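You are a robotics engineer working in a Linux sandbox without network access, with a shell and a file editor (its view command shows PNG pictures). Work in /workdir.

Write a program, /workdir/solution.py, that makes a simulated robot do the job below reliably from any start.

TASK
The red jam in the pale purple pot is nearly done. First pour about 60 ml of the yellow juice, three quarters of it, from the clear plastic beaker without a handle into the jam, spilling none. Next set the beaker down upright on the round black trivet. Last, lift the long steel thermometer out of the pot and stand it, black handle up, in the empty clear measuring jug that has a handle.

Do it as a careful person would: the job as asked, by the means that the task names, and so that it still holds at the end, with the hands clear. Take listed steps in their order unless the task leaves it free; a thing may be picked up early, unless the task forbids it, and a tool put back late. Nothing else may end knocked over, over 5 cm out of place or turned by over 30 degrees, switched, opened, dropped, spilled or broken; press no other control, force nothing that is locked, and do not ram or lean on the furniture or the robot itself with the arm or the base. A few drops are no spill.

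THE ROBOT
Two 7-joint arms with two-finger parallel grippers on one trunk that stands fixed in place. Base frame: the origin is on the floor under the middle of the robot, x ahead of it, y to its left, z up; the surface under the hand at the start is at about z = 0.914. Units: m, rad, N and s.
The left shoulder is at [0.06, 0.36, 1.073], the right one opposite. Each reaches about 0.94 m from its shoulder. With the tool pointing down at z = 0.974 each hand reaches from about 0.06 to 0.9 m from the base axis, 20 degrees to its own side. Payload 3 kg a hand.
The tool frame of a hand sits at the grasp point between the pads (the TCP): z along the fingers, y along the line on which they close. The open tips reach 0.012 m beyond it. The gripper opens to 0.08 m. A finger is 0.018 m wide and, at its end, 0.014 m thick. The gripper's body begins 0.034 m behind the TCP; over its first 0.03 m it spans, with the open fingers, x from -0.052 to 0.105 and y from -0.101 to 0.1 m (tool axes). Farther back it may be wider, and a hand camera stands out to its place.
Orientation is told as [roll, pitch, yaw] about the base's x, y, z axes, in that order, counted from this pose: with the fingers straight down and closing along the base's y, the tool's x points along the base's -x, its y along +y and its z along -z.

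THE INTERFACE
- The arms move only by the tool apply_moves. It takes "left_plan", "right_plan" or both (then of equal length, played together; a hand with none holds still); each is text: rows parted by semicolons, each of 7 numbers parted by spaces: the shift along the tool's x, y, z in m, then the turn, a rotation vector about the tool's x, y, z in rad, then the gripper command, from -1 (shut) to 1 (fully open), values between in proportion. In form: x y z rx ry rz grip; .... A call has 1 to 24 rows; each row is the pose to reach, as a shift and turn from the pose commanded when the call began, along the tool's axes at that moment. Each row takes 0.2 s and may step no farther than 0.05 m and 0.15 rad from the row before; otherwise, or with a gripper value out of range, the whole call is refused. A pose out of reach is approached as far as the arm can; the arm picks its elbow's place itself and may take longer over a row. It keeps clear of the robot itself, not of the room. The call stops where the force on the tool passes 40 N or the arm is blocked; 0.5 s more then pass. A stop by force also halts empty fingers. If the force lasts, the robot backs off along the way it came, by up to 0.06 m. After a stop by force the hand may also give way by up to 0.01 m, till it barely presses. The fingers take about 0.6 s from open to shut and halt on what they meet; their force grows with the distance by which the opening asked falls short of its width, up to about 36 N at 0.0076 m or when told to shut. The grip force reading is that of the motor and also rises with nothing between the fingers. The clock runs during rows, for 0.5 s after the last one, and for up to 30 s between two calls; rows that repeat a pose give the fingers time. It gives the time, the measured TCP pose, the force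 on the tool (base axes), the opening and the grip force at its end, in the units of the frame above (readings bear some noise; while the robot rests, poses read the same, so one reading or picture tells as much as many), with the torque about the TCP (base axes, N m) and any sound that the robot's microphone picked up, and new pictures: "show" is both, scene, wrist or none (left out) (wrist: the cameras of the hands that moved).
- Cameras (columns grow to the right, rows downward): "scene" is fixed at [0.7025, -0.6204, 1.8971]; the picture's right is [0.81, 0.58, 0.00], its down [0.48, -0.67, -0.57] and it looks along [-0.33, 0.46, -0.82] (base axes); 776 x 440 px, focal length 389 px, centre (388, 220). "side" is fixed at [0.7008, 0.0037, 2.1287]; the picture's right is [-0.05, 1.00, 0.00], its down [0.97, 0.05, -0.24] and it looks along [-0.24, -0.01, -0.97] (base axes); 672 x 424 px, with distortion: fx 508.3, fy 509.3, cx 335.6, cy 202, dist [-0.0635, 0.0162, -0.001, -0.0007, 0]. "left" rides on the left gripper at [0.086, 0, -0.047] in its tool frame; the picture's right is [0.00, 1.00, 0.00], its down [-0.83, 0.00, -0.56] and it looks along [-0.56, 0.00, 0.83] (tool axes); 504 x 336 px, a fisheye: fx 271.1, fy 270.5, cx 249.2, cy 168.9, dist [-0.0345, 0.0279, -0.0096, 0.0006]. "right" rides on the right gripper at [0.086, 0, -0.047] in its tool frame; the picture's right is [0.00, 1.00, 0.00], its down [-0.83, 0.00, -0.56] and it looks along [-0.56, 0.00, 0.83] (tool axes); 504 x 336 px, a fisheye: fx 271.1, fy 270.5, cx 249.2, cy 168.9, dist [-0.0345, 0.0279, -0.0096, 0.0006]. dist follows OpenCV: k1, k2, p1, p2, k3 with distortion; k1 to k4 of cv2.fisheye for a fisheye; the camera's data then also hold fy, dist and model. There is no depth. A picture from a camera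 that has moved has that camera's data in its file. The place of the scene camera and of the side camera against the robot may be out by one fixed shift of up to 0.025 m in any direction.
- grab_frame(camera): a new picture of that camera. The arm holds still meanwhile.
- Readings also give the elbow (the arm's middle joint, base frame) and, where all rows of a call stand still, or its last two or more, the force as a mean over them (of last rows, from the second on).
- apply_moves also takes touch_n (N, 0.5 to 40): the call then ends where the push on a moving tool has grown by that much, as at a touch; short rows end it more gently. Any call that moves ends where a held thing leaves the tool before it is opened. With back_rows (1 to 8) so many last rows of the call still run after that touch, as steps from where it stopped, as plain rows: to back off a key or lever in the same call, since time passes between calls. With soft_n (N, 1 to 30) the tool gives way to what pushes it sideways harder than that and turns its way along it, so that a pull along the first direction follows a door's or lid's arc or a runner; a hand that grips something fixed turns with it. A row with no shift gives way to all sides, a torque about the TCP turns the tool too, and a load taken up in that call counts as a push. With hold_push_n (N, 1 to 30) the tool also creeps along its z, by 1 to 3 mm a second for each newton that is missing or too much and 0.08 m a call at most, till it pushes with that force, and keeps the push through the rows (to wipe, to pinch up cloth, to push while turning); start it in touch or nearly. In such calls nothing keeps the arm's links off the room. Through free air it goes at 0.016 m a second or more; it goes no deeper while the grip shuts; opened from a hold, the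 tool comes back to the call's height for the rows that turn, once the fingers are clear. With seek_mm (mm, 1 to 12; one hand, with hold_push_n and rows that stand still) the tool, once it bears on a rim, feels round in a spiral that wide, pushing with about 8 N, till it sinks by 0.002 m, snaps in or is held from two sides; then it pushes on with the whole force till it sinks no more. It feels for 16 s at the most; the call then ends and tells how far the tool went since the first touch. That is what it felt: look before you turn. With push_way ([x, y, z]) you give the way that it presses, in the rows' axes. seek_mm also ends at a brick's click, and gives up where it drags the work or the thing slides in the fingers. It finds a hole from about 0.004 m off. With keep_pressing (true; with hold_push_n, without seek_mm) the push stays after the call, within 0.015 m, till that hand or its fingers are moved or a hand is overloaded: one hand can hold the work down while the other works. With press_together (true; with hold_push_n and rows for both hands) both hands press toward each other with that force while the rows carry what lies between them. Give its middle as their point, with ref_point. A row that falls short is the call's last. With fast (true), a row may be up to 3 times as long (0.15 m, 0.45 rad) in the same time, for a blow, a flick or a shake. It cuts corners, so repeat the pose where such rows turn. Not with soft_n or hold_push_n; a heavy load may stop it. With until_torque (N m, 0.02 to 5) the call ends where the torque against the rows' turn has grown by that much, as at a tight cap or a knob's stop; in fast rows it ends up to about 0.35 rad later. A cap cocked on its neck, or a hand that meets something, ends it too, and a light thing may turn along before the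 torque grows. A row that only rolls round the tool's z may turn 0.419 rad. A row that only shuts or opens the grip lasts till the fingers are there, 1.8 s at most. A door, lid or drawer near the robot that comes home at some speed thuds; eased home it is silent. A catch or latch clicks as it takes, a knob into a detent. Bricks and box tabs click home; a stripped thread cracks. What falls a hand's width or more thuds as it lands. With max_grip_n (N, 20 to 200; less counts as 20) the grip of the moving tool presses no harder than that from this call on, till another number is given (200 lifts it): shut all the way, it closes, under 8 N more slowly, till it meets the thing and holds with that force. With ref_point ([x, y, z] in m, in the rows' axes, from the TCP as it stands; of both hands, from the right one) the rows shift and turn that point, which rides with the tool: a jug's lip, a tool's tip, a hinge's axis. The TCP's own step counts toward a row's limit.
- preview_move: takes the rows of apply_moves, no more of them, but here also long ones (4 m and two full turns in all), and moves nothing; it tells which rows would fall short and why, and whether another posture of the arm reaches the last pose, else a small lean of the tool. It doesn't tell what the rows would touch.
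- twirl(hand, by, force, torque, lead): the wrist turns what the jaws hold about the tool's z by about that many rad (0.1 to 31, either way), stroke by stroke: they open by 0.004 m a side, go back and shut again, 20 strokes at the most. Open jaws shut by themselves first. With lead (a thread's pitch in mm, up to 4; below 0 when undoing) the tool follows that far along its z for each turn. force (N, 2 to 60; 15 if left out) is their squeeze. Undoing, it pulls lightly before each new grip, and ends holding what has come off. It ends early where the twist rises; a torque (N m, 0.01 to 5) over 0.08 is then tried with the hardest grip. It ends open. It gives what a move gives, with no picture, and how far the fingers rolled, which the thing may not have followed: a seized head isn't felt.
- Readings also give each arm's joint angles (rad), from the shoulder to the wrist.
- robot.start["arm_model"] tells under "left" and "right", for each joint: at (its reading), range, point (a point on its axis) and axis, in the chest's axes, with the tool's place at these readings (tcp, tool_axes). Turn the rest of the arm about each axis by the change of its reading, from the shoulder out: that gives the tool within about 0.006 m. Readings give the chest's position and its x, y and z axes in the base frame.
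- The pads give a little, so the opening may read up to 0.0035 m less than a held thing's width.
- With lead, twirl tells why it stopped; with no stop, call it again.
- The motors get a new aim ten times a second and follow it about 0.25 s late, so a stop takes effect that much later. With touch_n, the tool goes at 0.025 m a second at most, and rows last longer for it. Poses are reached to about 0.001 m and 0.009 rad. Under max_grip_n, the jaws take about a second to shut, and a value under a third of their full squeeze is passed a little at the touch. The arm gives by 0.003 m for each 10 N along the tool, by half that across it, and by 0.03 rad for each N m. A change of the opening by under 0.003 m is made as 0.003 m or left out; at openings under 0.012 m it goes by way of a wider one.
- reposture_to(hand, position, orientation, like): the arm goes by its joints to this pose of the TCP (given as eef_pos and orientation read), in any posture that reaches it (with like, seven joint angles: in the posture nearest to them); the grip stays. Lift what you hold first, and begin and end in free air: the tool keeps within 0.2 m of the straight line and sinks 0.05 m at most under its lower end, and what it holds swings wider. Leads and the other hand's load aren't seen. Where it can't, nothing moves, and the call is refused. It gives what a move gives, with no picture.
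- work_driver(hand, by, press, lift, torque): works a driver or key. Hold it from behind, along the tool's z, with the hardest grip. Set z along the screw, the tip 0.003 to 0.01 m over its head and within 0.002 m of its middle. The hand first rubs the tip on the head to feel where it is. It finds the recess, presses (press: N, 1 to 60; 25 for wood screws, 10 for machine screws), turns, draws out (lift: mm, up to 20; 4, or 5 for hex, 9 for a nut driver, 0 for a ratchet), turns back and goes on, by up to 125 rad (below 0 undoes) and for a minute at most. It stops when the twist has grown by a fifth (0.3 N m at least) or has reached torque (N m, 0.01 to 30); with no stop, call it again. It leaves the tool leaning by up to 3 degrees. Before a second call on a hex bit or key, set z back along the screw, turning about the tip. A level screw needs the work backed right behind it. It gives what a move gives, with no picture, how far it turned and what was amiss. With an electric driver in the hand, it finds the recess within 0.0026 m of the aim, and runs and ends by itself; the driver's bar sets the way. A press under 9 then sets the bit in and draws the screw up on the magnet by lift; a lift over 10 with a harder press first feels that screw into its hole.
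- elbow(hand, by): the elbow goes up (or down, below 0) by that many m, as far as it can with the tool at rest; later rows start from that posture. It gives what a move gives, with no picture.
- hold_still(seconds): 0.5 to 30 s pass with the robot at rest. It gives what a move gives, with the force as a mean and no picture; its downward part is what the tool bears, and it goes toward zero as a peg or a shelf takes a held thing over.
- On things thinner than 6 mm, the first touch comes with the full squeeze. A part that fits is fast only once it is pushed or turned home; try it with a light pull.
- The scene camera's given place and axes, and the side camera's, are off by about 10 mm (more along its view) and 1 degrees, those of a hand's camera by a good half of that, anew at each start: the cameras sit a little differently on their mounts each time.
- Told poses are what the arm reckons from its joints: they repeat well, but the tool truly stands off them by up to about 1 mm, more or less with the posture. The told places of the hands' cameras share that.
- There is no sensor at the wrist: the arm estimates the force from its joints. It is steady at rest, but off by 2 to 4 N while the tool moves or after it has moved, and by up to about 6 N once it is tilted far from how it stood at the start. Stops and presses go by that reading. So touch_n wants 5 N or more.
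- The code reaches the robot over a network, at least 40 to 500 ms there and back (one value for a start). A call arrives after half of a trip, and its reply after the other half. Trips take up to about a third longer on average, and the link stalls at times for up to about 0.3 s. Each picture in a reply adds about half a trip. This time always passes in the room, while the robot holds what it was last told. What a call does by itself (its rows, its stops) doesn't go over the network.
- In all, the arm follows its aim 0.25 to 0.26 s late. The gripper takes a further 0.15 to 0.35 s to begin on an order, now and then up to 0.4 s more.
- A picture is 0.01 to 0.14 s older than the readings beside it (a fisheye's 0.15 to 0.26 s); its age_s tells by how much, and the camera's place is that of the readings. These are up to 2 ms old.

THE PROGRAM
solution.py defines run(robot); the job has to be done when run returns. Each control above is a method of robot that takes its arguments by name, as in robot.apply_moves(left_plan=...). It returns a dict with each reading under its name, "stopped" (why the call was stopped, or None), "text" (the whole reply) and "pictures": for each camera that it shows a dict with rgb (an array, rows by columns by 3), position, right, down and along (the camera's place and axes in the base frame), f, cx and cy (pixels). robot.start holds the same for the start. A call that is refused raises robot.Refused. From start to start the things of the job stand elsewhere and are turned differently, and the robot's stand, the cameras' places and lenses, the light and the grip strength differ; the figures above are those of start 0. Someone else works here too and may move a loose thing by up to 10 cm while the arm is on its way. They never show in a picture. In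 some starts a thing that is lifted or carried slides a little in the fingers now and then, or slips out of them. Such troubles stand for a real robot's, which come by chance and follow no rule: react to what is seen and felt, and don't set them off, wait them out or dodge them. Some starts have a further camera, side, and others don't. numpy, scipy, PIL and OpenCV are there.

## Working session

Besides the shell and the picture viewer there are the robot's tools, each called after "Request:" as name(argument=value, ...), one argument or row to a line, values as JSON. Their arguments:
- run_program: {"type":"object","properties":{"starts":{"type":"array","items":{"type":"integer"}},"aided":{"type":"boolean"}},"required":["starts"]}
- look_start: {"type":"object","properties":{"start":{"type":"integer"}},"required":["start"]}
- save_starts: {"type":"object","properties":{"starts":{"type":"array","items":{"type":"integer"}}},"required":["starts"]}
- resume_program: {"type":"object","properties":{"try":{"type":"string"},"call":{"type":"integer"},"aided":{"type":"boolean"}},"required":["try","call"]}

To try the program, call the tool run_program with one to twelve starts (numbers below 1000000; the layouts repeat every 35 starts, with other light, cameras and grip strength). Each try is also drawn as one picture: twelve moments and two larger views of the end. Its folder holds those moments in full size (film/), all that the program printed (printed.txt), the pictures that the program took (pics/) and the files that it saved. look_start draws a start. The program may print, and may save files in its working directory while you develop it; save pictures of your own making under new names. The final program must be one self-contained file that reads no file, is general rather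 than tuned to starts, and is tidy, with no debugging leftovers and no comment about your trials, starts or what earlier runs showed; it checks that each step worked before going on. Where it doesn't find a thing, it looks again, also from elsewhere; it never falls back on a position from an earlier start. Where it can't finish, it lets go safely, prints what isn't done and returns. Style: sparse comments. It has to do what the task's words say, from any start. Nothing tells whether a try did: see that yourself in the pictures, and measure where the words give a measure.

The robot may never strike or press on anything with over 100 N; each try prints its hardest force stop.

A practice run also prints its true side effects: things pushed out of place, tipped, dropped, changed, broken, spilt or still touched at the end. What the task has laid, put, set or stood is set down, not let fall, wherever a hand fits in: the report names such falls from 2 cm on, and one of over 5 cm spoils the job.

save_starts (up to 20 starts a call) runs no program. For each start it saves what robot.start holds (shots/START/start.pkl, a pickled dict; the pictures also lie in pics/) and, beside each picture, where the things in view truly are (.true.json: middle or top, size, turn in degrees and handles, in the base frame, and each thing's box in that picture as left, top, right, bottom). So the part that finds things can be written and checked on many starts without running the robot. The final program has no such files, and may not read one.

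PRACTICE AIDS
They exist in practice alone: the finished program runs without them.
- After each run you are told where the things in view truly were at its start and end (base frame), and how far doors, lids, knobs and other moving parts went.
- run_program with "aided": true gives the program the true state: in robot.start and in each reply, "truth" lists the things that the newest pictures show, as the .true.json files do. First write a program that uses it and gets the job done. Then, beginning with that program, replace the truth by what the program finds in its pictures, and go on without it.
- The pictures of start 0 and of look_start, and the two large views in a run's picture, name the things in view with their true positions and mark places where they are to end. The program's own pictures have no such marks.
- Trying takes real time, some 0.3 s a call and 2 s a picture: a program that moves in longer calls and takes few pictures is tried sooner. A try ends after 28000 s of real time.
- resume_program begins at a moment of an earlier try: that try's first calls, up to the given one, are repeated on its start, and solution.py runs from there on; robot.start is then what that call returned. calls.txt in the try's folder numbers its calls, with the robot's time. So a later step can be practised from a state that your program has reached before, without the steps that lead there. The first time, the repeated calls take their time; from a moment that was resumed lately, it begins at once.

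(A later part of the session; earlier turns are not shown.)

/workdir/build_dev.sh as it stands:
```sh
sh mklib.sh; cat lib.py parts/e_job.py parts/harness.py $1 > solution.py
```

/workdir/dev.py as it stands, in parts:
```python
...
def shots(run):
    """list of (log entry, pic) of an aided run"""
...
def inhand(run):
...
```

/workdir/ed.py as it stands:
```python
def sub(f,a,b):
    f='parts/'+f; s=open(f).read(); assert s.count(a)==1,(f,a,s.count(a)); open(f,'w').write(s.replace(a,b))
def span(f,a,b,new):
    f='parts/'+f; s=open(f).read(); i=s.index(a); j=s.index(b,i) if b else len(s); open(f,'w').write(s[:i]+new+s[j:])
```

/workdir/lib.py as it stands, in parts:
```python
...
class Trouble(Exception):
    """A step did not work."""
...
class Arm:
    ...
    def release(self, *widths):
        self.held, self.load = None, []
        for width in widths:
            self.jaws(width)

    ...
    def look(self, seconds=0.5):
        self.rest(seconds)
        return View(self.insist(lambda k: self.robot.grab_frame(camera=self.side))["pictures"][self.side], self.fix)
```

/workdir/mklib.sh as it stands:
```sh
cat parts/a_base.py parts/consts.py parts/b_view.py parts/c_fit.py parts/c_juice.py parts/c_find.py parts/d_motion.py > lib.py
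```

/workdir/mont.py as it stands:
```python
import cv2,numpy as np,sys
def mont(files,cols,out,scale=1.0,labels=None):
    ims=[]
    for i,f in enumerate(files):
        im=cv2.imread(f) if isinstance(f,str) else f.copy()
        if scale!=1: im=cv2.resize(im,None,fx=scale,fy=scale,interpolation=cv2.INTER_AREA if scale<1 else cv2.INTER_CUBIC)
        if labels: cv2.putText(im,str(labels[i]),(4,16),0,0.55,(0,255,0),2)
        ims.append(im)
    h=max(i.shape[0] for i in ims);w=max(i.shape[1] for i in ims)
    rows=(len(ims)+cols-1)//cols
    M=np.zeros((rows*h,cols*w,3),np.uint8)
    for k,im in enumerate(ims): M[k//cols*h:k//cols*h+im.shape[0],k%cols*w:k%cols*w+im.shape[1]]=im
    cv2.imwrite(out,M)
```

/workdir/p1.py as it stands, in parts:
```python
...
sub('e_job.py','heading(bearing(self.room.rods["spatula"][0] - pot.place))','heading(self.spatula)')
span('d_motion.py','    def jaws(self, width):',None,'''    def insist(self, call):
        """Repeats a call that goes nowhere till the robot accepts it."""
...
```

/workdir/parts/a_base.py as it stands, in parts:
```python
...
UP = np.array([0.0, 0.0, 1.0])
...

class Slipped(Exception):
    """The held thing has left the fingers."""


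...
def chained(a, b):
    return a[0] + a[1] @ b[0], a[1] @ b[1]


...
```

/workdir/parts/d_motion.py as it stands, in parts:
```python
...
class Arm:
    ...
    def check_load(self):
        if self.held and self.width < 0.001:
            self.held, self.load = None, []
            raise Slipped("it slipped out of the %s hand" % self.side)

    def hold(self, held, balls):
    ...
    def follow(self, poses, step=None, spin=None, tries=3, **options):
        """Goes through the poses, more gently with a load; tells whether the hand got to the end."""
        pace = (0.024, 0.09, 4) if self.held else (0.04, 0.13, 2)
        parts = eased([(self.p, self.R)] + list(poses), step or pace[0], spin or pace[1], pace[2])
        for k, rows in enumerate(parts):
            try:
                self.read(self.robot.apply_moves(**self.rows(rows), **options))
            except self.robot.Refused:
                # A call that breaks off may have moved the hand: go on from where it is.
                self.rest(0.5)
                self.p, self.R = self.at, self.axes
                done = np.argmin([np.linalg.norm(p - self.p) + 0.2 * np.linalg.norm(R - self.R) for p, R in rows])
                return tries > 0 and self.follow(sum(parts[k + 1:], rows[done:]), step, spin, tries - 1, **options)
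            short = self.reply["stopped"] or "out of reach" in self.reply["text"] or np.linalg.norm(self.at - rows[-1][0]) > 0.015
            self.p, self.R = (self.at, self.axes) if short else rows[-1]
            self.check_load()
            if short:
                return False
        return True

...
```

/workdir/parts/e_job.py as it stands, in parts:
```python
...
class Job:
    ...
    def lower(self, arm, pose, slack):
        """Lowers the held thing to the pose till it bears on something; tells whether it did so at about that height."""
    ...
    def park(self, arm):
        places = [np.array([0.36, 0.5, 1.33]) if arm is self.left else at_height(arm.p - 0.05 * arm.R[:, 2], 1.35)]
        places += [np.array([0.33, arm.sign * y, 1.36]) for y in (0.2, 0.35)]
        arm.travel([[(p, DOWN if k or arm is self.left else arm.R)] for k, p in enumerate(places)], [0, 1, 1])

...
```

Request:
run_program(
  starts=[166,167,168,169,170,171,172,173,174],
  aided=true,
)

```text
start 166: the program ran to its end; ended at 120 s after 78 calls; force stops 0; side effects: none; picture: runs/025_start166/film.png
truly, at the start (base frame, m): measuring beaker middle [0.611, 0.251, 0.965], turned -175.0 degrees; jam pot middle [0.502, -0.121, 0.975], turned 8.0 degrees; trivet top [0.439, 0.254, 0.932], turned -179.0 degrees; jam thermometer middle [0.527, 0.015, 1.08], turned -11.0 degrees; measuring jug top [0.416, -0.605, 0.918], turned 129.0 degrees; thermometer clip middle [0.531, 0.016, 1.024], turned to -7.7 degrees (shut -19.0, open 25.0); dotted spatula middle [0.405, -0.167, 1.015], turned 116.0 degrees; jar lid middle [0.745, 0.18, 0.994], turned -80.0 degrees
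truly, at the end (base frame, m): measuring beaker middle [0.611, 0.251, 0.965], turned -175.0 degrees; jam pot middle [0.502, -0.121, 0.975], turned 8.0 degrees; trivet top [0.439, 0.254, 0.932], turned -179.0 degrees; jam thermometer middle [0.416, -0.564, 1.081], turned -178.0 degrees; measuring jug top [0.416, -0.605, 0.918], turned 129.0 degrees; thermometer clip middle [0.412, -0.578, 1.028], turned to -19.0 degrees (shut -19.0, open 25.0); dotted spatula middle [0.405, -0.167, 1.015], turned 117.0 degrees; measuring jug middle [0.407, -0.594, 0.986], turned 129.0 degrees
truly, parts that move: thermometer clip turns from -19 (shut) to 25 (open) degrees: -7.7 at the start, -19 to -7.6 on the way, -19 at the end; kitchen scale tare button slides from 0 (shut) to 2 (open) mm: -0 at the start, -0 to -0 on the way, -0 at the end; dial turns from 0 (shut) to 355 (open) degrees: 0 at the start, 0 to 0 on the way, 0 at the end
p0.54(1); b0.29(1); t0.68(1); j0.29(1); p0.56(1); clip 73 2.4; j0.68(2); p0.31(3); clip 78 2.5; loop [0.8 0.7]; loop [0.7]; w38.3 t77; j0.48(2); down True -0; leaning [0.6] 10/10 (8); end t 120

start 167: the program ran to its end; ended at 114 s after 75 calls; force stops 0; side effects: none; picture: runs/025_start167/film.png
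truly, at the start (base frame, m): measuring beaker middle [0.581, 0.265, 0.965], turned 108.0 degrees; jam pot middle [0.396, -0.02, 0.975], turned -172.0 degrees; trivet top [0.367, 0.58, 0.932], turned -147.0 degrees; jam thermometer middle [0.371, -0.156, 1.08], turned 169.0 degrees; measuring jug top [0.374, -0.539, 0.918], turned -2.0 degrees; skimmer middle [0.942, -0.18, 1.257], turned -175.0 degrees; slotted spoon middle [0.942, -0.28, 1.267], turned 173.0 degrees; thermometer clip middle [0.367, -0.157, 1.024], turned to -7.7 degrees (shut -19.0, open 25.0); strawberry middle [0.64, -0.286, 0.927], turned 46.0 degrees; strawberry middle [0.56, -0.27, 0.929], turned -90.0 degrees; strawberry middle [0.6, -0.32, 0.93], turned -23.0 degrees; turner middle [0.94, -0.38, 1.266], turned 180.0 degrees; dotted spatula middle [0.493, 0.026, 1.015], turned -64.0 degrees; strawberry middle [0.65, -0.355, 0.93], turned 178.0 degrees; steel mixing bowl middle [0.84, -0.28, 0.976], turned -90.0 degrees; strawberry middle [0.55, -0.365, 0.929], turned 111.0 degrees
truly, at the end (base frame, m): measuring beaker middle [0.581, 0.265, 0.965], turned 108.0 degrees; jam pot middle [0.396, -0.02, 0.975], turned -172.0 degrees; trivet top [0.367, 0.58, 0.932], turned -147.0 degrees; jam thermometer middle [0.377, -0.498, 1.082], turned -180.0 degrees; measuring jug top [0.374, -0.539, 0.918], turned -2.0 degrees; trivet middle [0.367, 0.58, 0.923], turned -147.0 degrees; measuring jug middle [0.388, -0.539, 0.986], turned -2.0 degrees
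truly, parts that move: thermometer clip turns from -19 (shut) to 25 (open) degrees: -7.7 at the start, -7.7 to -7.7 on the way, -7.7 at the end; dial turns from 0 (shut) to 355 (open) degrees: 0 at the start, 0 to 0 on the way, 0 at the end; kitchen scale tare button slides from 0 (shut) to 2 (open) mm: -0 at the start, -0 to -0 on the way, -0 at the end
p0.49(1); b0.32(1); t0.61(2); j0.34(1); p0.53(1); clip -99 2.9; j0.62(1); p0.44(1); clip -101 2.9; loop [0.7 0.8]; loop [0.6]; w38.9 t78; j0.40(1); down True 3; leaning [0.7] 9/7 (4); end t 114

start 168: the program ran to its end; ended at 121 s after 78 calls; force stops 0; side effects: none; picture: runs/025_start168/film.png
truly, at the start (base frame, m): measuring beaker middle [0.385, 0.27, 0.965], turned 134.0 degrees; jam pot middle [0.431, -0.096, 0.975], turned 12.0 degrees; trivet top [0.358, 0.491, 0.932], turned -121.0 degrees; jam thermometer middle [0.446, 0.042, 1.08], turned -7.0 degrees; measuring jug top [0.359, -0.473, 0.918], turned -12.0 degrees; thermometer clip middle [0.45, 0.042, 1.024], turned to -7.7 degrees (shut -19.0, open 25.0); dotted spatula middle [0.337, -0.148, 1.015], turned 120.0 degrees; strawberry middle [0.56, -0.32, 0.929], turned -90.0 degrees; jar lid middle [0.695, 0.18, 0.994], turned -80.0 degrees; skimmer middle [0.942, -0.23, 1.257], turned -175.0 degrees; dial middle [0.705, 0.065, 0.962], turned to 0.0 degrees (shut 0.0, open 355.0); strawberry middle [0.64, -0.336, 0.927], turned 46.0 degrees; strawberry middle [0.6, -0.37, 0.93], turned -23.0 degrees
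truly, at the end (base frame, m): measuring beaker middle [0.385, 0.27, 0.965], turned 134.0 degrees; jam pot middle [0.431, -0.096, 0.975], turned 12.0 degrees; trivet top [0.358, 0.491, 0.932], turned -121.0 degrees; jam thermometer middle [0.365, -0.431, 1.081], turned 180.0 degrees; measuring jug top [0.36, -0.473, 0.918], turned -10.0 degrees; dotted spatula middle [0.337, -0.148, 1.015], turned 120.0 degrees; thermometer clip middle [0.361, -0.445, 1.028], turned to -19.0 degrees (shut -19.0, open 25.0); trivet middle [0.358, 0.491, 0.923], turned -121.0 degrees; measuring jug middle [0.375, -0.476, 0.986], turned -10.0 degrees
truly, parts that move: thermometer clip turns from -19 (shut) to 25 (open) degrees: -7.7 at the start, -19 to -7.7 on the way, -19 at the end; dial turns from 0 (shut) to 355 (open) degrees: 0 at the start, 0 to 0 on the way, 0 at the end
p0.51(1); b0.43(3); t0.70(1); j0.44(1); p0.51(1); clip 82 3.1; j0.66(1); p0.32(1); clip 82 2.6; loop [0.8 0.6]; loop [0.7]; w40.7 t80; SLID [-12   0   3]; j0.35(2); down True 13; leaning [0.7] 9/9 (8); end t 121

start 169: the program ran to its end; ended at 211 s after 115 calls; force stops 0; side effects: thermometer is still touched; picture: runs/025_start169/film.png
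truly, at the start (base frame, m): measuring beaker middle [0.554, 0.273, 0.965], turned -14.0 degrees; jam pot middle [0.508, -0.039, 0.975], turned -21.0 degrees; trivet top [0.44, 0.465, 0.932], turned -62.0 degrees; jam thermometer middle [0.596, 0.068, 1.08], turned -40.0 degrees; measuring jug top [0.479, -0.519, 0.918], turned -122.0 degrees; thermometer clip middle [0.599, 0.067, 1.024], turned to -7.7 degrees (shut -19.0, open 25.0); strawberry middle [0.66, -0.27, 0.929], turned -90.0 degrees; strawberry middle [0.65, -0.365, 0.929], turned 111.0 degrees; strawberry middle [0.7, -0.32, 0.93], turned -23.0 degrees; dotted spatula middle [0.401, -0.032, 1.015], turned 87.0 degrees; strawberry middle [0.74, -0.286, 0.927], turned 46.0 degrees; strawberry middle [0.75, -0.355, 0.93], turned 178.0 degrees; bruised strawberry middle [0.709, -0.407, 0.927], turned -113.0 degrees; measuring jug middle [0.471, -0.532, 0.986], turned -122.0 degrees
truly, at the end (base frame, m): measuring beaker middle [0.554, 0.273, 0.965], turned -14.0 degrees; jam pot middle [0.508, -0.039, 0.975], turned -21.0 degrees; trivet top [0.44, 0.465, 0.932], turned -62.0 degrees; jam thermometer middle [0.457, 0.014, 1.266], turned -135.0 degrees; dotted spatula middle [0.401, -0.032, 1.015], turned 88.0 degrees; trivet middle [0.44, 0.465, 0.923], turned -62.0 degrees
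truly, parts that move: thermometer clip turns from -19 (shut) to 25 (open) degrees: -7.7 at the start, -19 to -7.6 on the way, -19 at the end; kitchen scale tare button slides from 0 (shut) to 2 (open) mm: -0 at the start, -0 to -0 on the way, -0 at the end; dial turns from 0 (shut) to 355 (open) degrees: 0 at the start, 0 to 0 on the way, 0 at the end
p0.55(1); b0.35(1); t0.71(1); j0.35(1); p0.59(1); clip 47 2.1; j0.68(1); p0.35(3); clip 50 2.5; loop [0.8 0.9]; loop [0.7]; w37.1 t72; SLID [ 7  1 -1]; j0.38(1); down False -10; SLID [ 4  0 -1]; j0.42(1); down False -10; SLID [ 3  0 -4]; j0.40(1); down False -10; SLID [4 1 3]; j0.41(1); j0.40(2); down False -10; Not done: standing the thermometer in the jug (the thermometer couldn't be lowered into the jug).
down False -9; end t 211

start 170: the program ran to its end; ended at 128 s after 76 calls; force stops 0; side effects: none; picture: runs/025_start170/film.png
truly, at the start (base frame, m): measuring beaker middle [0.508, 0.195, 0.965], turned -153.0 degrees; jam pot middle [0.447, -0.088, 0.975], turned 94.0 degrees; trivet top [0.451, 0.524, 0.932], turned 40.0 degrees; jam thermometer middle [0.313, -0.054, 1.08], turned 75.0 degrees; measuring jug top [0.42, -0.53, 0.918], turned -179.0 degrees; dotted spatula middle [0.486, -0.188, 1.015], turned -158.0 degrees; thermometer clip middle [0.313, -0.05, 1.024], turned to -7.7 degrees (shut -19.0, open 25.0); strawberry middle [0.66, -0.32, 0.929], turned -90.0 degrees; jar lid middle [0.795, 0.18, 0.994], turned -80.0 degrees; measuring jug middle [0.405, -0.53, 0.986], turned -179.0 degrees; strawberry middle [0.65, -0.415, 0.929], turned 111.0 degrees; strawberry middle [0.7, -0.37, 0.93], turned -23.0 degrees
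truly, at the end (base frame, m): measuring beaker middle [0.508, 0.195, 0.965], turned -153.0 degrees; jam pot middle [0.447, -0.088, 0.975], turned 94.0 degrees; trivet top [0.451, 0.524, 0.932], turned 40.0 degrees; jam thermometer middle [0.425, -0.488, 1.081], turned 179.0 degrees; measuring jug top [0.42, -0.53, 0.918], turned -179.0 degrees; dotted spatula middle [0.486, -0.188, 1.015], turned -158.0 degrees; thermometer clip middle [0.42, -0.501, 1.028], turned to -19.0 degrees (shut -19.0, open 25.0); trivet middle [0.451, 0.524, 0.923], turned 40.0 degrees; measuring jug middle [0.405, -0.53, 0.986], turned -179.0 degrees
truly, parts that move: thermometer clip turns from -19 (shut) to 25 (open) degrees: -7.7 at the start, -19 to -7.7 on the way, -19 at the end
p0.55(1); b0.39(2); t0.62(1); j0.42(1); p0.54(1); clip 162 1.3; j0.67(0); p0.50(2); clip 164 2.6; loop [0.6 0.8]; loop [0.6]; w38.6 t87; j0.50(1); down True 1; leaning [0.7] 9/8 (7); end t 128

start 171: the program ran to its end; ended at 127 s after 84 calls; force stops 0; side effects: none; picture: runs/025_start171/film.png
truly, at the start (base frame, m): measuring beaker middle [0.332, 0.2, 0.965], turned -10.0 degrees; jam pot middle [0.39, -0.064, 0.975], turned 91.0 degrees; trivet top [0.409, 0.525, 0.932], turned 54.0 degrees; jam thermometer middle [0.258, -0.022, 1.08], turned 71.0 degrees; measuring jug top [0.407, -0.599, 0.918], turned -165.0 degrees; dotted spatula middle [0.423, -0.166, 1.015], turned -162.0 degrees; strawberry middle [0.61, -0.32, 0.929], turned -90.0 degrees; strawberry middle [0.69, -0.336, 0.927], turned 46.0 degrees; strawberry middle [0.65, -0.37, 0.93], turned -23.0 degrees; skimmer middle [0.992, -0.23, 1.257], turned -175.0 degrees; jar lid middle [0.745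, 0.18, 0.994], turned -80.0 degrees; strawberry middle [0.6, -0.415, 0.929], turned 111.0 degrees; strawberry middle [0.7, -0.405, 0.93], turned 178.0 degrees; slotted spoon middle [0.992, -0.33, 1.267], turned 173.0 degrees; dial middle [0.755, 0.065, 0.962], turned to 0.0 degrees (shut 0.0, open 355.0); sugar bowl middle [0.865, -0.11, 0.952], turned -90.0 degrees
truly, at the end (base frame, m): measuring beaker middle [0.332, 0.2, 0.965], turned -10.0 degrees; jam pot middle [0.39, -0.064, 0.975], turned 91.0 degrees; trivet top [0.409, 0.525, 0.932], turned 54.0 degrees; jam thermometer middle [0.408, -0.558, 1.082], turned -179.0 degrees; measuring jug top [0.407, -0.599, 0.918], turned -165.0 degrees; thermometer clip middle [0.405, -0.571, 1.028], turned to -19.0 degrees (shut -19.0, open 25.0); trivet middle [0.409, 0.525, 0.923], turned 54.0 degrees; dotted spatula middle [0.423, -0.166, 1.015], turned -161.0 degrees; measuring jug middle [0.393, -0.603, 0.986], turned -165.0 degrees
truly, parts that move: dial turns from 0 (shut) to 355 (open) degrees: 0 at the start, 0 to 0 on the way, 0 at the end; thermometer clip turns from -19 (shut) to 25 (open) degrees: -7.7 at the start, -19 to -7.7 on the way, -19 at the end; kitchen scale tare button slides from 0 (shut) to 2 (open) mm: -0 at the start, -0 to -0 on the way, -0 at the end
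p0.54(1); b0.41(1); t0.70(0); j0.30(1); p0.54(1); clip 164 0.6; p0.64(1); clip 158 1.5; j0.63(1); p0.42(2); clip 160 2.3; loop [0.8 0.7]; loop [0.6]; w38.2 t87; j0.47(1); down True 1; leaning [0.7] 8/8 (8); end t 127

start 172: the program ran to its end; ended at 132 s after 78 calls; force stops 0; side effects: none; picture: runs/025_start172/film.png
truly, at the start (base frame, m): measuring beaker middle [0.566, 0.18, 0.965], turned 0.0 degrees; jam pot middle [0.511, -0.084, 0.975], turned -9.0 degrees; trivet top [0.431, 0.506, 0.932], turned -94.0 degrees; jam thermometer middle [0.575, 0.039, 1.08], turned -28.0 degrees; measuring jug top [0.445, -0.4, 0.918], turned -180.0 degrees; dotted spatula middle [0.405, -0.099, 1.015], turned 99.0 degrees; thermometer clip middle [0.579, 0.038, 1.024], turned to -7.7 degrees (shut -19.0, open 25.0); measuring jug middle [0.43, -0.4, 0.986], turned -180.0 degrees
truly, at the end (base frame, m): measuring beaker middle [0.566, 0.18, 0.965], turned 0.0 degrees; jam pot middle [0.511, -0.084, 0.975], turned -9.0 degrees; trivet top [0.431, 0.506, 0.932], turned -94.0 degrees; jam thermometer middle [0.465, -0.365, 1.082], turned 151.0 degrees; measuring jug top [0.445, -0.4, 0.918], turned -180.0 degrees; thermometer clip middle [0.456, -0.374, 1.028], turned to -19.0 degrees (shut -19.0, open 25.0); dotted spatula middle [0.405, -0.099, 1.015], turned 99.0 degrees; trivet middle [0.431, 0.506, 0.923], turned -94.0 degrees; measuring jug middle [0.43, -0.4, 0.986], turned -180.0 degrees
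truly, parts that move: thermometer clip turns from -19 (shut) to 25 (open) degrees: -7.7 at the start, -19 to -7.7 on the way, -19 at the end; dial turns from 0 (shut) to 355 (open) degrees: 0 at the start, 0 to 0 on the way, 0 at the end
p0.59(1); b0.33(2); t0.70(2); j0.37(1); p0.62(1); clip 60 2.6; j0.72(1); p0.35(1); clip 61 2.7; loop [0.8 0.9]; loop [0.8]; w38.4 t86; j0.32(3); down True 2; leaning [0.8] 8/7 (6); end t 132

start 173: the program ran to its end; ended at 128 s after 76 calls; force stops 0; side effects: none; picture: runs/025_start173/film.png
truly, at the start (base frame, m): measuring beaker middle [0.468, 0.285, 0.965], turned 18.0 degrees; jam pot middle [0.605, -0.028, 0.975], turned 79.0 degrees; trivet top [0.477, 0.507, 0.932], turned -160.0 degrees; jam thermometer middle [0.484, 0.04, 1.08], turned 60.0 degrees; measuring jug top [0.511, -0.473, 0.918], turned 58.0 degrees; thermometer clip middle [0.485, 0.044, 1.024], turned to -7.7 degrees (shut -19.0, open 25.0); dotted spatula middle [0.617, -0.135, 1.015], turned -173.0 degrees; trivet middle [0.477, 0.507, 0.923], turned -160.0 degrees
truly, at the end (base frame, m): measuring beaker middle [0.468, 0.285, 0.965], turned 18.0 degrees; jam pot middle [0.605, -0.028, 0.975], turned 79.0 degrees; trivet top [0.477, 0.507, 0.932], turned -160.0 degrees; jam thermometer middle [0.507, -0.515, 1.082], turned 1.0 degrees; measuring jug top [0.511, -0.473, 0.918], turned 58.0 degrees; thermometer clip middle [0.511, -0.502, 1.028], turned to -19.0 degrees (shut -19.0, open 25.0); measuring jug middle [0.519, -0.461, 0.986], turned 58.0 degrees; trivet middle [0.477, 0.507, 0.923], turned -160.0 degrees; dotted spatula middle [0.617, -0.135, 1.015], turned -173.0 degrees
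truly, parts that move: thermometer clip turns from -19 (shut) to 25 (open) degrees: -7.7 at the start, -19 to -7.6 on the way, -19 at the end; dial turns from 0 (shut) to 355 (open) degrees: 0 at the start, 0 to 0 on the way, 0 at the end
p0.39(1); b0.41(2); t0.65(1); j0.30(1); p0.49(1); clip 142 2.0; j0.70(1); p0.42(1); clip 148 2.1; loop [0.8 0.6]; loop [0.7]; w38.4 t90; j0.33(1); down True 2; leaning [0.8] 5/8 (10); end t 128

start 174: the program ran to its end; ended at 116 s after 76 calls; force stops 0; side effects: none; picture: runs/025_start174/film.png
truly, at the start (base frame, m): measuring beaker middle [0.609, 0.239, 0.965], turned -91.0 degrees; jam pot middle [0.426, -0.052, 0.975], turned 81.0 degrees; trivet top [0.377, 0.398, 0.932], turned 108.0 degrees; jam thermometer middle [0.304, 0.013, 1.08], turned 61.0 degrees; measuring jug top [0.368, -0.369, 0.918], turned -66.0 degrees; dotted spatula middle [0.44, -0.158, 1.015], turned -172.0 degrees; jar lid middle [0.745, 0.18, 0.994], turned -80.0 degrees; open canning jar middle [0.745, 0.28, 0.956], turned -60.0 degrees; capped canning jar middle [0.745, 0.18, 0.956], turned -80.0 degrees; spoon rest middle [0.675, 0.4, 0.928], turned -6.0 degrees; ladle middle [0.845, 0.34, 0.958], turned -87.0 degrees; dial middle [0.755, 0.065, 0.962], turned to 0.0 degrees (shut 0.0, open 355.0); trivet middle [0.377, 0.398, 0.923], turned 108.0 degrees; measuring jug middle [0.374, -0.382, 0.986], turned -66.0 degrees
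truly, at the end (base frame, m): measuring beaker middle [0.609, 0.239, 0.965], turned -91.0 degrees; jam pot middle [0.426, -0.052, 0.975], turned 81.0 degrees; trivet top [0.377, 0.398, 0.932], turned 108.0 degrees; jam thermometer middle [0.366, -0.324, 1.081], turned -180.0 degrees; measuring jug top [0.368, -0.369, 0.918], turned -66.0 degrees; dotted spatula middle [0.44, -0.158, 1.015], turned -171.0 degrees; thermometer clip middle [0.362, -0.337, 1.028], turned to -19.0 degrees (shut -19.0, open 25.0); trivet middle [0.377, 0.398, 0.923], turned 108.0 degrees; measuring jug middle [0.374, -0.382, 0.986], turned -66.0 degrees
truly, parts that move: dial turns from 0 (shut) to 355 (open) degrees: 0 at the start, 0 to 0 on the way, 0 at the end; thermometer clip turns from -19 (shut) to 25 (open) degrees: -7.7 at the start, -19 to -7.7 on the way, -19 at the end; wide cabinet drawer slides from 0 (shut) to 400 (open) mm: 0 at the start, 0 to 0 on the way, 0 at the end
p0.55(1); b0.28(1); t0.66(1); j0.26(0); p0.56(1); clip 151 0.9; j0.63(2); p0.41(1); clip 150 2.2; loop [0.7 0.6]; loop [0.5]; w38.5 t77; j0.31(2); down True 1; leaning [0.7] 9/8 (8); end t 116
```

View /workdir/runs/025_start169/film.png

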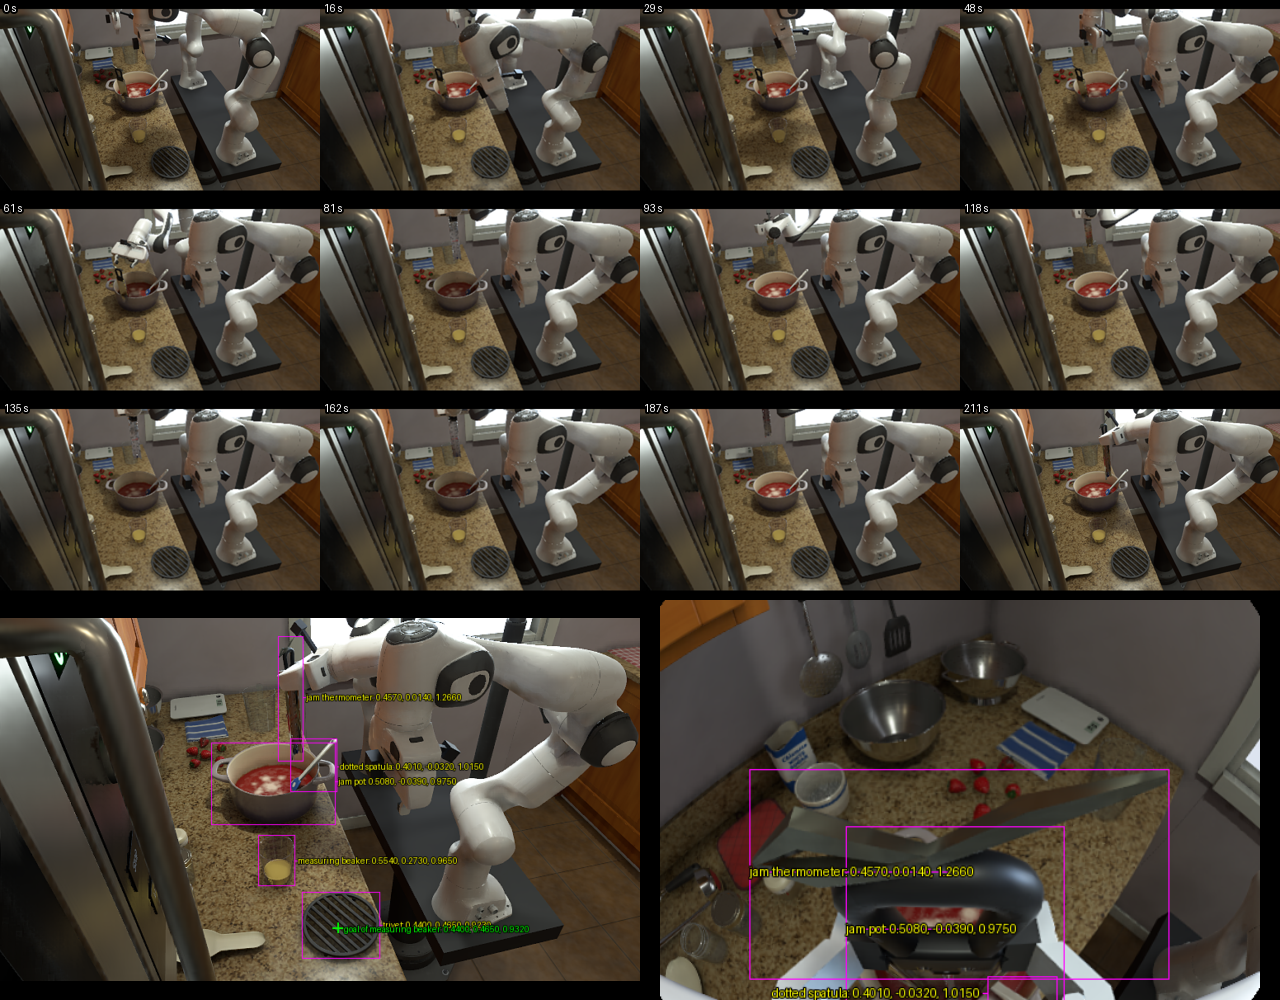

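```bash
cd /workdir; python3 - <<'E'
import dev,numpy as np,cv2
dev.inhand('025_start169')
L=dev.shots('025_start169')
for e in L[-7:]:
    s=e['truth'].get('jam thermometer')
    print(e['tag'][-30:],round(e['t']),np.round(e['p'],3),np.round(e['R'][:,2],2),s)
ims=[cv2.imread(e['file']) for e in L[-6:]]
cv2.imwrite('v/a.png',np.vstack([np.hstack(ims[:3]),np.hstack(ims[3:])]))
E
```

```text
stand_thermometer/sight 82 w37.1 true-held [ 6.9  0.6 -1.2] tilt 14 14.7
stand_thermometer/sight 109 w36.2 true-held [11.3  0.8 -1.8] tilt 14 15.1
stand_thermometer/sight 136 w35.7 true-held [14.8  0.8 -5.6] tilt 15 15.0
stand_thermometer/sight 162 w35.4 true-held [18.9  1.5 -2.7] tilt 13 14.9
stand_thermometer/sight 165 w35.4 true-held [19.6  1.4 -2. ] tilt 13 14.9
hermometer/inspect_thermometer 54 [ 0.588 -0.008  1.319] [ 0.05  0.18 -0.98] {'name': 'jam thermometer', 'centre': [0.596, 0.068, 1.08], 'size': [0.07, 0.024, 0.327], 'yaw': -40.0, 'tilt': 8, 'foot_top_z': [0.917, 1.244]}
d_thermometer/take_thermometer 62 [0.568 0.031 1.22 ] [ 0.56  0.67 -0.48] {'name': 'jam thermometer', 'centre': [0.596, 0.068, 1.08], 'size': [0.07, 0.024, 0.327], 'yaw': -40.0, 'tilt': 8, 'foot_top_z': [0.917, 1.244]}
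stand_thermometer/sight 82 [ 0.478 -0.232  1.377] [ 0.   -0.82 -0.57] {'name': 'jam thermometer', 'centre': [0.481, -0.214, 1.273], 'size': [0.07, 0.024, 0.327], 'yaw': -179.0, 'tilt': 14, 'foot_top_z': [1.111, 1.435]}
stand_thermometer/sight 109 [ 0.478 -0.233  1.376] [ 0.   -0.82 -0.58] {'name': 'jam thermometer', 'centre': [0.481, -0.216, 1.277], 'size': [0.07, 0.024, 0.327], 'yaw': -179.0, 'tilt': 14, 'foot_top_z': [1.115, 1.439]}
stand_thermometer/sight 136 [ 0.478 -0.232  1.376] [-0.   -0.82 -0.57] {'name': 'jam thermometer', 'centre': [0.481, -0.214, 1.282], 'size': [0.07, 0.024, 0.327], 'yaw': -180.0, 'tilt': 15, 'foot_top_z': [1.12, 1.443]}
stand_thermometer/sight 162 [ 0.478 -0.232  1.377] [-0.   -0.82 -0.57] {'name': 'jam thermometer', 'centre': [0.48, -0.219, 1.284], 'size': [0.07, 0.024, 0.327], 'yaw': -180.0, 'tilt': 13, 'foot_top_z': [1.121, 1.447]}
stand_thermometer/sight 165 [ 0.483 -0.205  1.377] [-0.   -0.82 -0.57] {'name': 'jam thermometer', 'centre': [0.485, -0.193, 1.284], 'size': [0.07, 0.024, 0.327], 'yaw': -180.0, 'tilt': 13, 'foot_top_z': [1.121, 1.447]}
```

View /workdir/v/a.png

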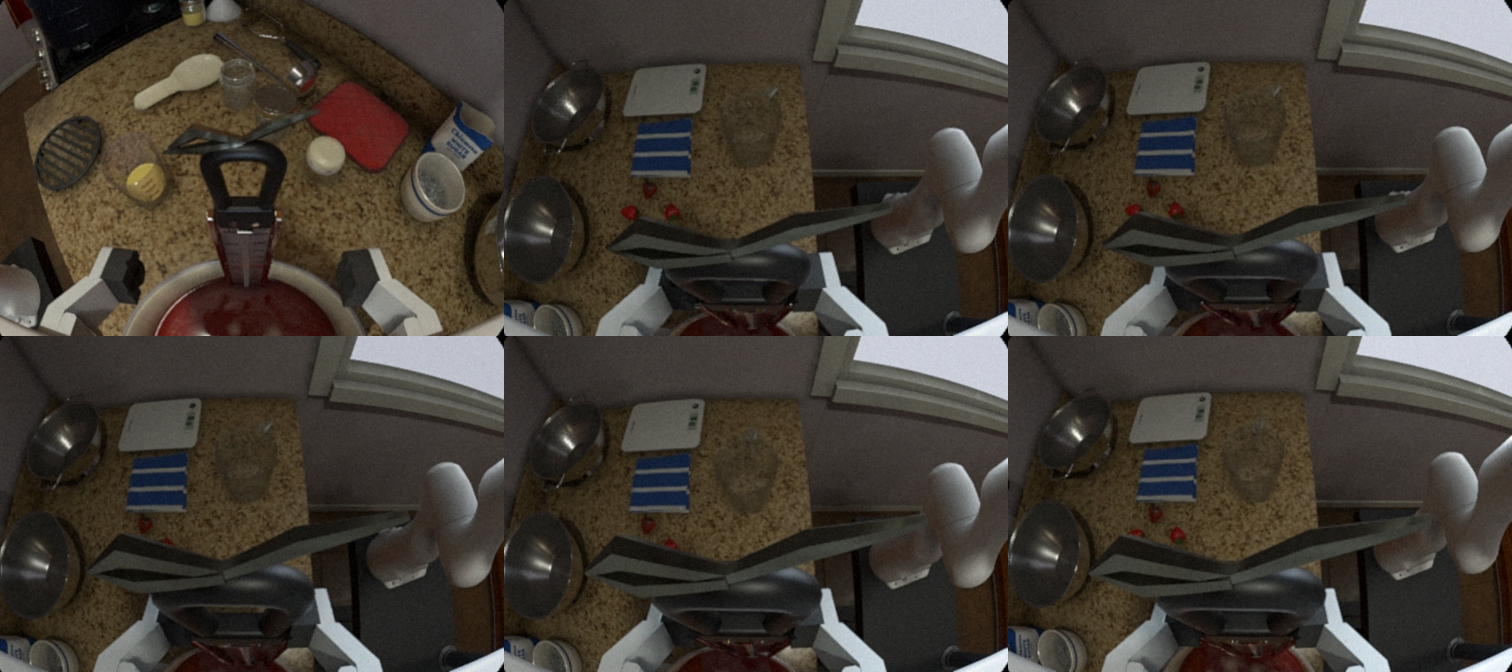

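```bash
cd /workdir
cat > p3.py <<'E'
from ed import *
sub('a_base.py','class Slipped(Exception):','class Slipped(Trouble):')
sub('d_motion.py','''            self.check_load()
            if short:
                return False
''','''            self.check_load()
            if short:
                return False
''')
sub('d_motion.py','''        if self.held and self.width < 0.001:
            self.held, self.load = None, []
            raise Slipped("it slipped out of the %s hand" % self.side)
''','''        if self.held and (self.width < 0.001 or "left the tool" in str(self.reply["stopped"])):
            self.rest_pose = chained((self.at, self.axes), self.held)
            self.held, self.load = None, []
            raise Slipped("it slipped out of the %s hand" % self.side)
''')
E
grep -n "left the tool" -r runs/*/printed.txt | head; grep -n "def lower" -A12 parts/e_job.py
```

```text
runs/010_start0/printed.txt:10:stopped in row 13 (left hand): the held thing left the tool; the commanded pose is now the measured one
200:    def lower(self, arm, pose, slack):
201-        """Lowers the held thing to the pose till it bears on something; tells whether it did so at about that height."""
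202-        arm.go(*raised(pose, slack), step=0.01, touch_n=8)
203-        for push in (5, 7):
204-            if arm.go(*raised(pose, -0.01), step=0.002, touch_n=push):
205-                return False
206-            if arm.at[2] - pose[0][2] < 0.005:
207-                break
208-        return arm.at[2] - pose[0][2] < slack
209-
210-    def uprights(self, place, height):
211-        poses = [self.left.carrying(place + UP * height, turn(UP * way)) for way in np.arange(0, 360, 20) * DEG]
212-        return [[raised(pose, 0.07), raised(pose, 0.012)] for pose in poses]
```

```bash
cd /workdir; cat > parts/hook_drop.py <<'E'

def HOOK(G, J, T):
    import traceback
    Job.pour = lambda self: None
    Job.set_beaker_down = lambda self: self.park(self.left)
    go = Arm.go
    def g(self, p, R=None, **k):
        names = [x.name for x in traceback.extract_stack()]
        if self.held and "take_thermometer" in names and not J.get("dropped"):
            x = T["jam pot"]["centre"][0]
            h = {502: .015, 396: .03, 431: .045, 508: .055}.get(round(x * 1000), .02)
            J["dropped"] = 1
            go(self, self.p + (p - self.p) * h / .055, R, **k)
            self.release(.08); self.look(2)
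            go(self, self.p - .08 * self.R[:, 2]); self.look()
            print("DROP", h, T["jam thermometer"], T["jam pot"]["centre"])
            raise Trouble("x")
        return go(self, p, R, **k)
    Arm.go = g
E
sh build_dev.sh parts/hook_drop.py
```

```text
(no output)
```

Request:
run_program(
  starts=[166,167,168,169],
  aided=true,
)

```text
start 166: the program ran to its end; ended at 81 s after 63 calls; force stops 0; side effects: none; picture: runs/026_start166/film.png
truly, at the start (base frame, m): measuring beaker middle [0.611, 0.251, 0.965], turned -175.0 degrees; jam pot middle [0.502, -0.121, 0.975], turned 8.0 degrees; trivet top [0.439, 0.254, 0.932], turned -179.0 degrees; jam thermometer middle [0.527, 0.015, 1.08], turned -11.0 degrees; measuring jug top [0.416, -0.605, 0.918], turned 129.0 degrees; thermometer clip middle [0.531, 0.016, 1.024], turned to -7.7 degrees (shut -19.0, open 25.0); dotted spatula middle [0.405, -0.167, 1.015], turned 116.0 degrees; jar lid middle [0.745, 0.18, 0.994], turned -80.0 degrees
truly, at the end (base frame, m): measuring beaker middle [0.611, 0.251, 0.965], turned -175.0 degrees; jam pot middle [0.502, -0.121, 0.975], turned 8.0 degrees; trivet top [0.439, 0.254, 0.932], turned -179.0 degrees; jam thermometer middle [0.526, 0.015, 1.095], turned -11.0 degrees; measuring jug top [0.416, -0.605, 0.918], turned 129.0 degrees; thermometer clip middle [0.531, 0.017, 1.039], turned to -9.9 degrees (shut -19.0, open 25.0); dotted spatula middle [0.405, -0.167, 1.015], turned 117.0 degrees; dial middle [0.755, 0.065, 0.962], turned to 0.0 degrees (shut 0.0, open 355.0); jar lid middle [0.745, 0.18, 0.994], turned -80.0 degrees; kitchen timer middle [0.755, 0.065, 0.931], turned -100.0 degrees; capped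 canning jar middle [0.745, 0.18, 0.956], turned -80.0 degrees; trivet middle [0.439, 0.254, 0.923], turned -179.0 degrees; strawberry middle [0.61, -0.32, 0.929], turned -90.0 degrees
truly, parts that move: thermometer clip turns from -19 (shut) to 25 (open) degrees: -7.7 at the start, -9.9 to -7.6 on the way, -9.9 at the end; kitchen scale tare button slides from 0 (shut) to 2 (open) mm: -0 at the start, -0 to -0 on the way, -0 at the end; dial turns from 0 (shut) to 355 (open) degrees: 0 at the start, 0 to 0 on the way, 0 at the end
p0.54(2); b0.28(1); t0.68(1); j0.28(1); p0.56(2); clip 74 2.3; j0.69(2); p0.31(2); clip 78 2.4; loop [0.9 0.7]; loop [0.6]; DROP 0.015 {'name': 'jam thermometer', 'centre': [0.526, 0.015, 1.095], 'size': [0.07, 0.024, 0.327], 'yaw': -11.0, 'tilt': 5, 'foot_top_z': [0.931, 1.259]} [0.502, -0.121, 0.975]
EXC take_thermometer Trouble x; Not done: standing the thermometer in the jug (x).
end t 81

start 167: the program ran to its end; ended at 84 s after 62 calls; force stops 0; side effects: none; picture: runs/026_start167/film.png
truly, at the start (base frame, m): measuring beaker middle [0.581, 0.265, 0.965], turned 108.0 degrees; jam pot middle [0.396, -0.02, 0.975], turned -172.0 degrees; trivet top [0.367, 0.58, 0.932], turned -147.0 degrees; jam thermometer middle [0.371, -0.156, 1.08], turned 169.0 degrees; measuring jug top [0.374, -0.539, 0.918], turned -2.0 degrees; skimmer middle [0.942, -0.18, 1.257], turned -175.0 degrees; slotted spoon middle [0.942, -0.28, 1.267], turned 173.0 degrees; thermometer clip middle [0.367, -0.157, 1.024], turned to -7.7 degrees (shut -19.0, open 25.0); strawberry middle [0.64, -0.286, 0.927], turned 46.0 degrees; strawberry middle [0.56, -0.27, 0.929], turned -90.0 degrees; strawberry middle [0.6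, -0.32, 0.93], turned -23.0 degrees; turner middle [0.94, -0.38, 1.266], turned 180.0 degrees; dotted spatula middle [0.493, 0.026, 1.015], turned -64.0 degrees; strawberry middle [0.65, -0.355, 0.93], turned 178.0 degrees; steel mixing bowl middle [0.84, -0.28, 0.976], turned -90.0 degrees; strawberry middle [0.55, -0.365, 0.929], turned 111.0 degrees
truly, at the end (base frame, m): measuring beaker middle [0.581, 0.265, 0.965], turned 108.0 degrees; jam pot middle [0.396, -0.02, 0.975], turned -172.0 degrees; trivet top [0.367, 0.58, 0.932], turned -147.0 degrees; jam thermometer middle [0.37, -0.16, 1.11], turned 169.0 degrees; measuring jug top [0.374, -0.539, 0.918], turned -2.0 degrees; dotted spatula middle [0.493, 0.026, 1.015], turned -63.0 degrees; trivet middle [0.367, 0.58, 0.923], turned -147.0 degrees; strawberry middle [0.56, -0.27, 0.929], turned -90.0 degrees
truly, parts that move: thermometer clip turns from -19 (shut) to 25 (open) degrees: -7.7 at the start, -7.7 to -7.7 on the way, -7.7 at the end; dial turns from 0 (shut) to 355 (open) degrees: 0 at the start, 0 to 0 on the way, 0 at the end; kitchen scale tare button slides from 0 (shut) to 2 (open) mm: -0 at the start, -0 to -0 on the way, -0 at the end
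p0.48(1); b0.33(1); t0.61(2); j0.32(1); p0.53(1); clip -99 2.9; j0.57(0); p0.44(0); clip -101 2.9; loop [0.8 0.8]; loop [0.5]; DROP 0.03 {'name': 'jam thermometer', 'centre': [0.37, -0.16, 1.11], 'size': [0.07, 0.024, 0.327], 'yaw': 169.0, 'tilt': 8, 'foot_top_z': [0.947, 1.274]} [0.396, -0.02, 0.975]
EXC take_thermometer Trouble x; Not done: standing the thermometer in the jug (x).
end t 83

start 168: the program ran to its end; ended at 86 s after 63 calls; force stops 0; side effects: thermometer is still touched; picture: runs/026_start168/film.png
truly, at the start (base frame, m): measuring beaker middle [0.385, 0.27, 0.965], turned 134.0 degrees; jam pot middle [0.431, -0.096, 0.975], turned 12.0 degrees; trivet top [0.358, 0.491, 0.932], turned -121.0 degrees; jam thermometer middle [0.446, 0.042, 1.08], turned -7.0 degrees; measuring jug top [0.359, -0.473, 0.918], turned -12.0 degrees; thermometer clip middle [0.45, 0.042, 1.024], turned to -7.7 degrees (shut -19.0, open 25.0); dotted spatula middle [0.337, -0.148, 1.015], turned 120.0 degrees; strawberry middle [0.56, -0.32, 0.929], turned -90.0 degrees; jar lid middle [0.695, 0.18, 0.994], turned -80.0 degrees; skimmer middle [0.942, -0.23, 1.257], turned -175.0 degrees; dial middle [0.705, 0.065, 0.962], turned to 0.0 degrees (shut 0.0, open 355.0); strawberry middle [0.64, -0.336, 0.927], turned 46.0 degrees; strawberry middle [0.6, -0.37, 0.93], turned -23.0 degrees
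truly, at the end (base frame, m): measuring beaker middle [0.385, 0.27, 0.965], turned 134.0 degrees; jam pot middle [0.431, -0.096, 0.975], turned 12.0 degrees; trivet top [0.358, 0.491, 0.932], turned -121.0 degrees; jam thermometer middle [0.397, 0.006, 1.141], turned 6.0 degrees; measuring jug top [0.359, -0.473, 0.918], turned -12.0 degrees; thermometer clip middle [0.388, 0.009, 1.087], turned to -19.0 degrees (shut -19.0, open 25.0); dotted spatula middle [0.338, -0.148, 1.015], turned 120.0 degrees; trivet middle [0.358, 0.491, 0.923], turned -121.0 degrees; dial middle [0.705, 0.065, 0.962], turned to 0.0 degrees (shut 0.0, open 355.0); jar lid middle [0.695, 0.18, 0.994], turned -80.0 degrees; kitchen timer middle [0.705, 0.065, 0.931], turned -100.0 degrees
truly, parts that move: thermometer clip turns from -19 (shut) to 25 (open) degrees: -7.7 at the start, -19 to -7.7 on the way, -19 at the end; dial turns from 0 (shut) to 355 (open) degrees: 0 at the start, 0 to 0 on the way, 0 at the end
p0.53(1); b0.41(3); t0.71(2); j0.46(2); p0.52(1); clip 82 3.1; j0.66(1); p0.32(1); clip 82 2.6; loop [0.8 0.7]; loop [0.7]; DROP 0.045 {'name': 'jam thermometer', 'centre': [0.397, 0.006, 1.141], 'size': [0.07, 0.024, 0.327], 'yaw': 6.0, 'tilt': 12, 'foot_top_z': [0.974, 1.309]} [0.431, -0.096, 0.975]
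EXC take_thermometer Trouble x; Not done: standing the thermometer in the jug (x).
end t 86

start 169: the program ran to its end; ended at 76 s after 63 calls; force stops 0; side effects: thermometer is still touched; picture: runs/026_start169/film.png
truly, at the start (base frame, m): measuring beaker middle [0.554, 0.273, 0.965], turned -14.0 degrees; jam pot middle [0.508, -0.039, 0.975], turned -21.0 degrees; trivet top [0.44, 0.465, 0.932], turned -62.0 degrees; jam thermometer middle [0.596, 0.068, 1.08], turned -40.0 degrees; measuring jug top [0.479, -0.519, 0.918], turned -122.0 degrees; thermometer clip middle [0.599, 0.067, 1.024], turned to -7.7 degrees (shut -19.0, open 25.0); strawberry middle [0.66, -0.27, 0.929], turned -90.0 degrees; strawberry middle [0.65, -0.365, 0.929], turned 111.0 degrees; strawberry middle [0.7, -0.32, 0.93], turned -23.0 degrees; dotted spatula middle [0.401, -0.032, 1.015], turned 87.0 degrees; strawberry middle [0.74, -0.286, 0.927], turned 46.0 degrees; strawberry middle [0.75, -0.355, 0.93], turned 178.0 degrees; bruised strawberry middle [0.709, -0.407, 0.927], turned -113.0 degrees; measuring jug middle [0.471, -0.532, 0.986], turned -122.0 degrees
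truly, at the end (base frame, m): measuring beaker middle [0.554, 0.273, 0.965], turned -14.0 degrees; jam pot middle [0.508, -0.039, 0.975], turned -21.0 degrees; trivet top [0.44, 0.465, 0.932], turned -62.0 degrees; jam thermometer middle [0.534, 0.072, 1.15], turned -14.0 degrees; thermometer clip middle [0.527, 0.08, 1.096], turned to -19.0 degrees (shut -19.0, open 25.0); dotted spatula middle [0.401, -0.032, 1.015], turned 88.0 degrees; trivet middle [0.44, 0.465, 0.923], turned -62.0 degrees; dial middle [0.805, 0.115, 0.962], turned to 0.0 degrees (shut 0.0, open 355.0); jar lid middle [0.795, 0.23, 0.994], turned -80.0 degrees; kitchen timer middle [0.805, 0.115, 0.931], turned -100.0 degrees
truly, parts that move: thermometer clip turns from -19 (shut) to 25 (open) degrees: -7.7 at the start, -19 to -7.6 on the way, -19 at the end; kitchen scale tare button slides from 0 (shut) to 2 (open) mm: -0 at the start, -0 to -0 on the way, -0 at the end; dial turns from 0 (shut) to 355 (open) degrees: 0 at the start, 0 to 0 on the way, 0 at the end
p0.55(2); b0.34(1); t0.71(1); j0.34(1); p0.59(1); clip 46 2.2; j0.67(2); p0.35(3); clip 50 2.5; loop [0.8 0.8]; loop [0.7]; DROP 0.055 {'name': 'jam thermometer', 'centre': [0.532, 0.071, 1.15], 'size': [0.07, 0.024, 0.327], 'yaw': -14.0, 'tilt': 13, 'foot_top_z': [0.983, 1.317]} [0.508, -0.039, 0.975]
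EXC take_thermometer Trouble x; Not done: standing the thermometer in the jug (x).
end t 76
```

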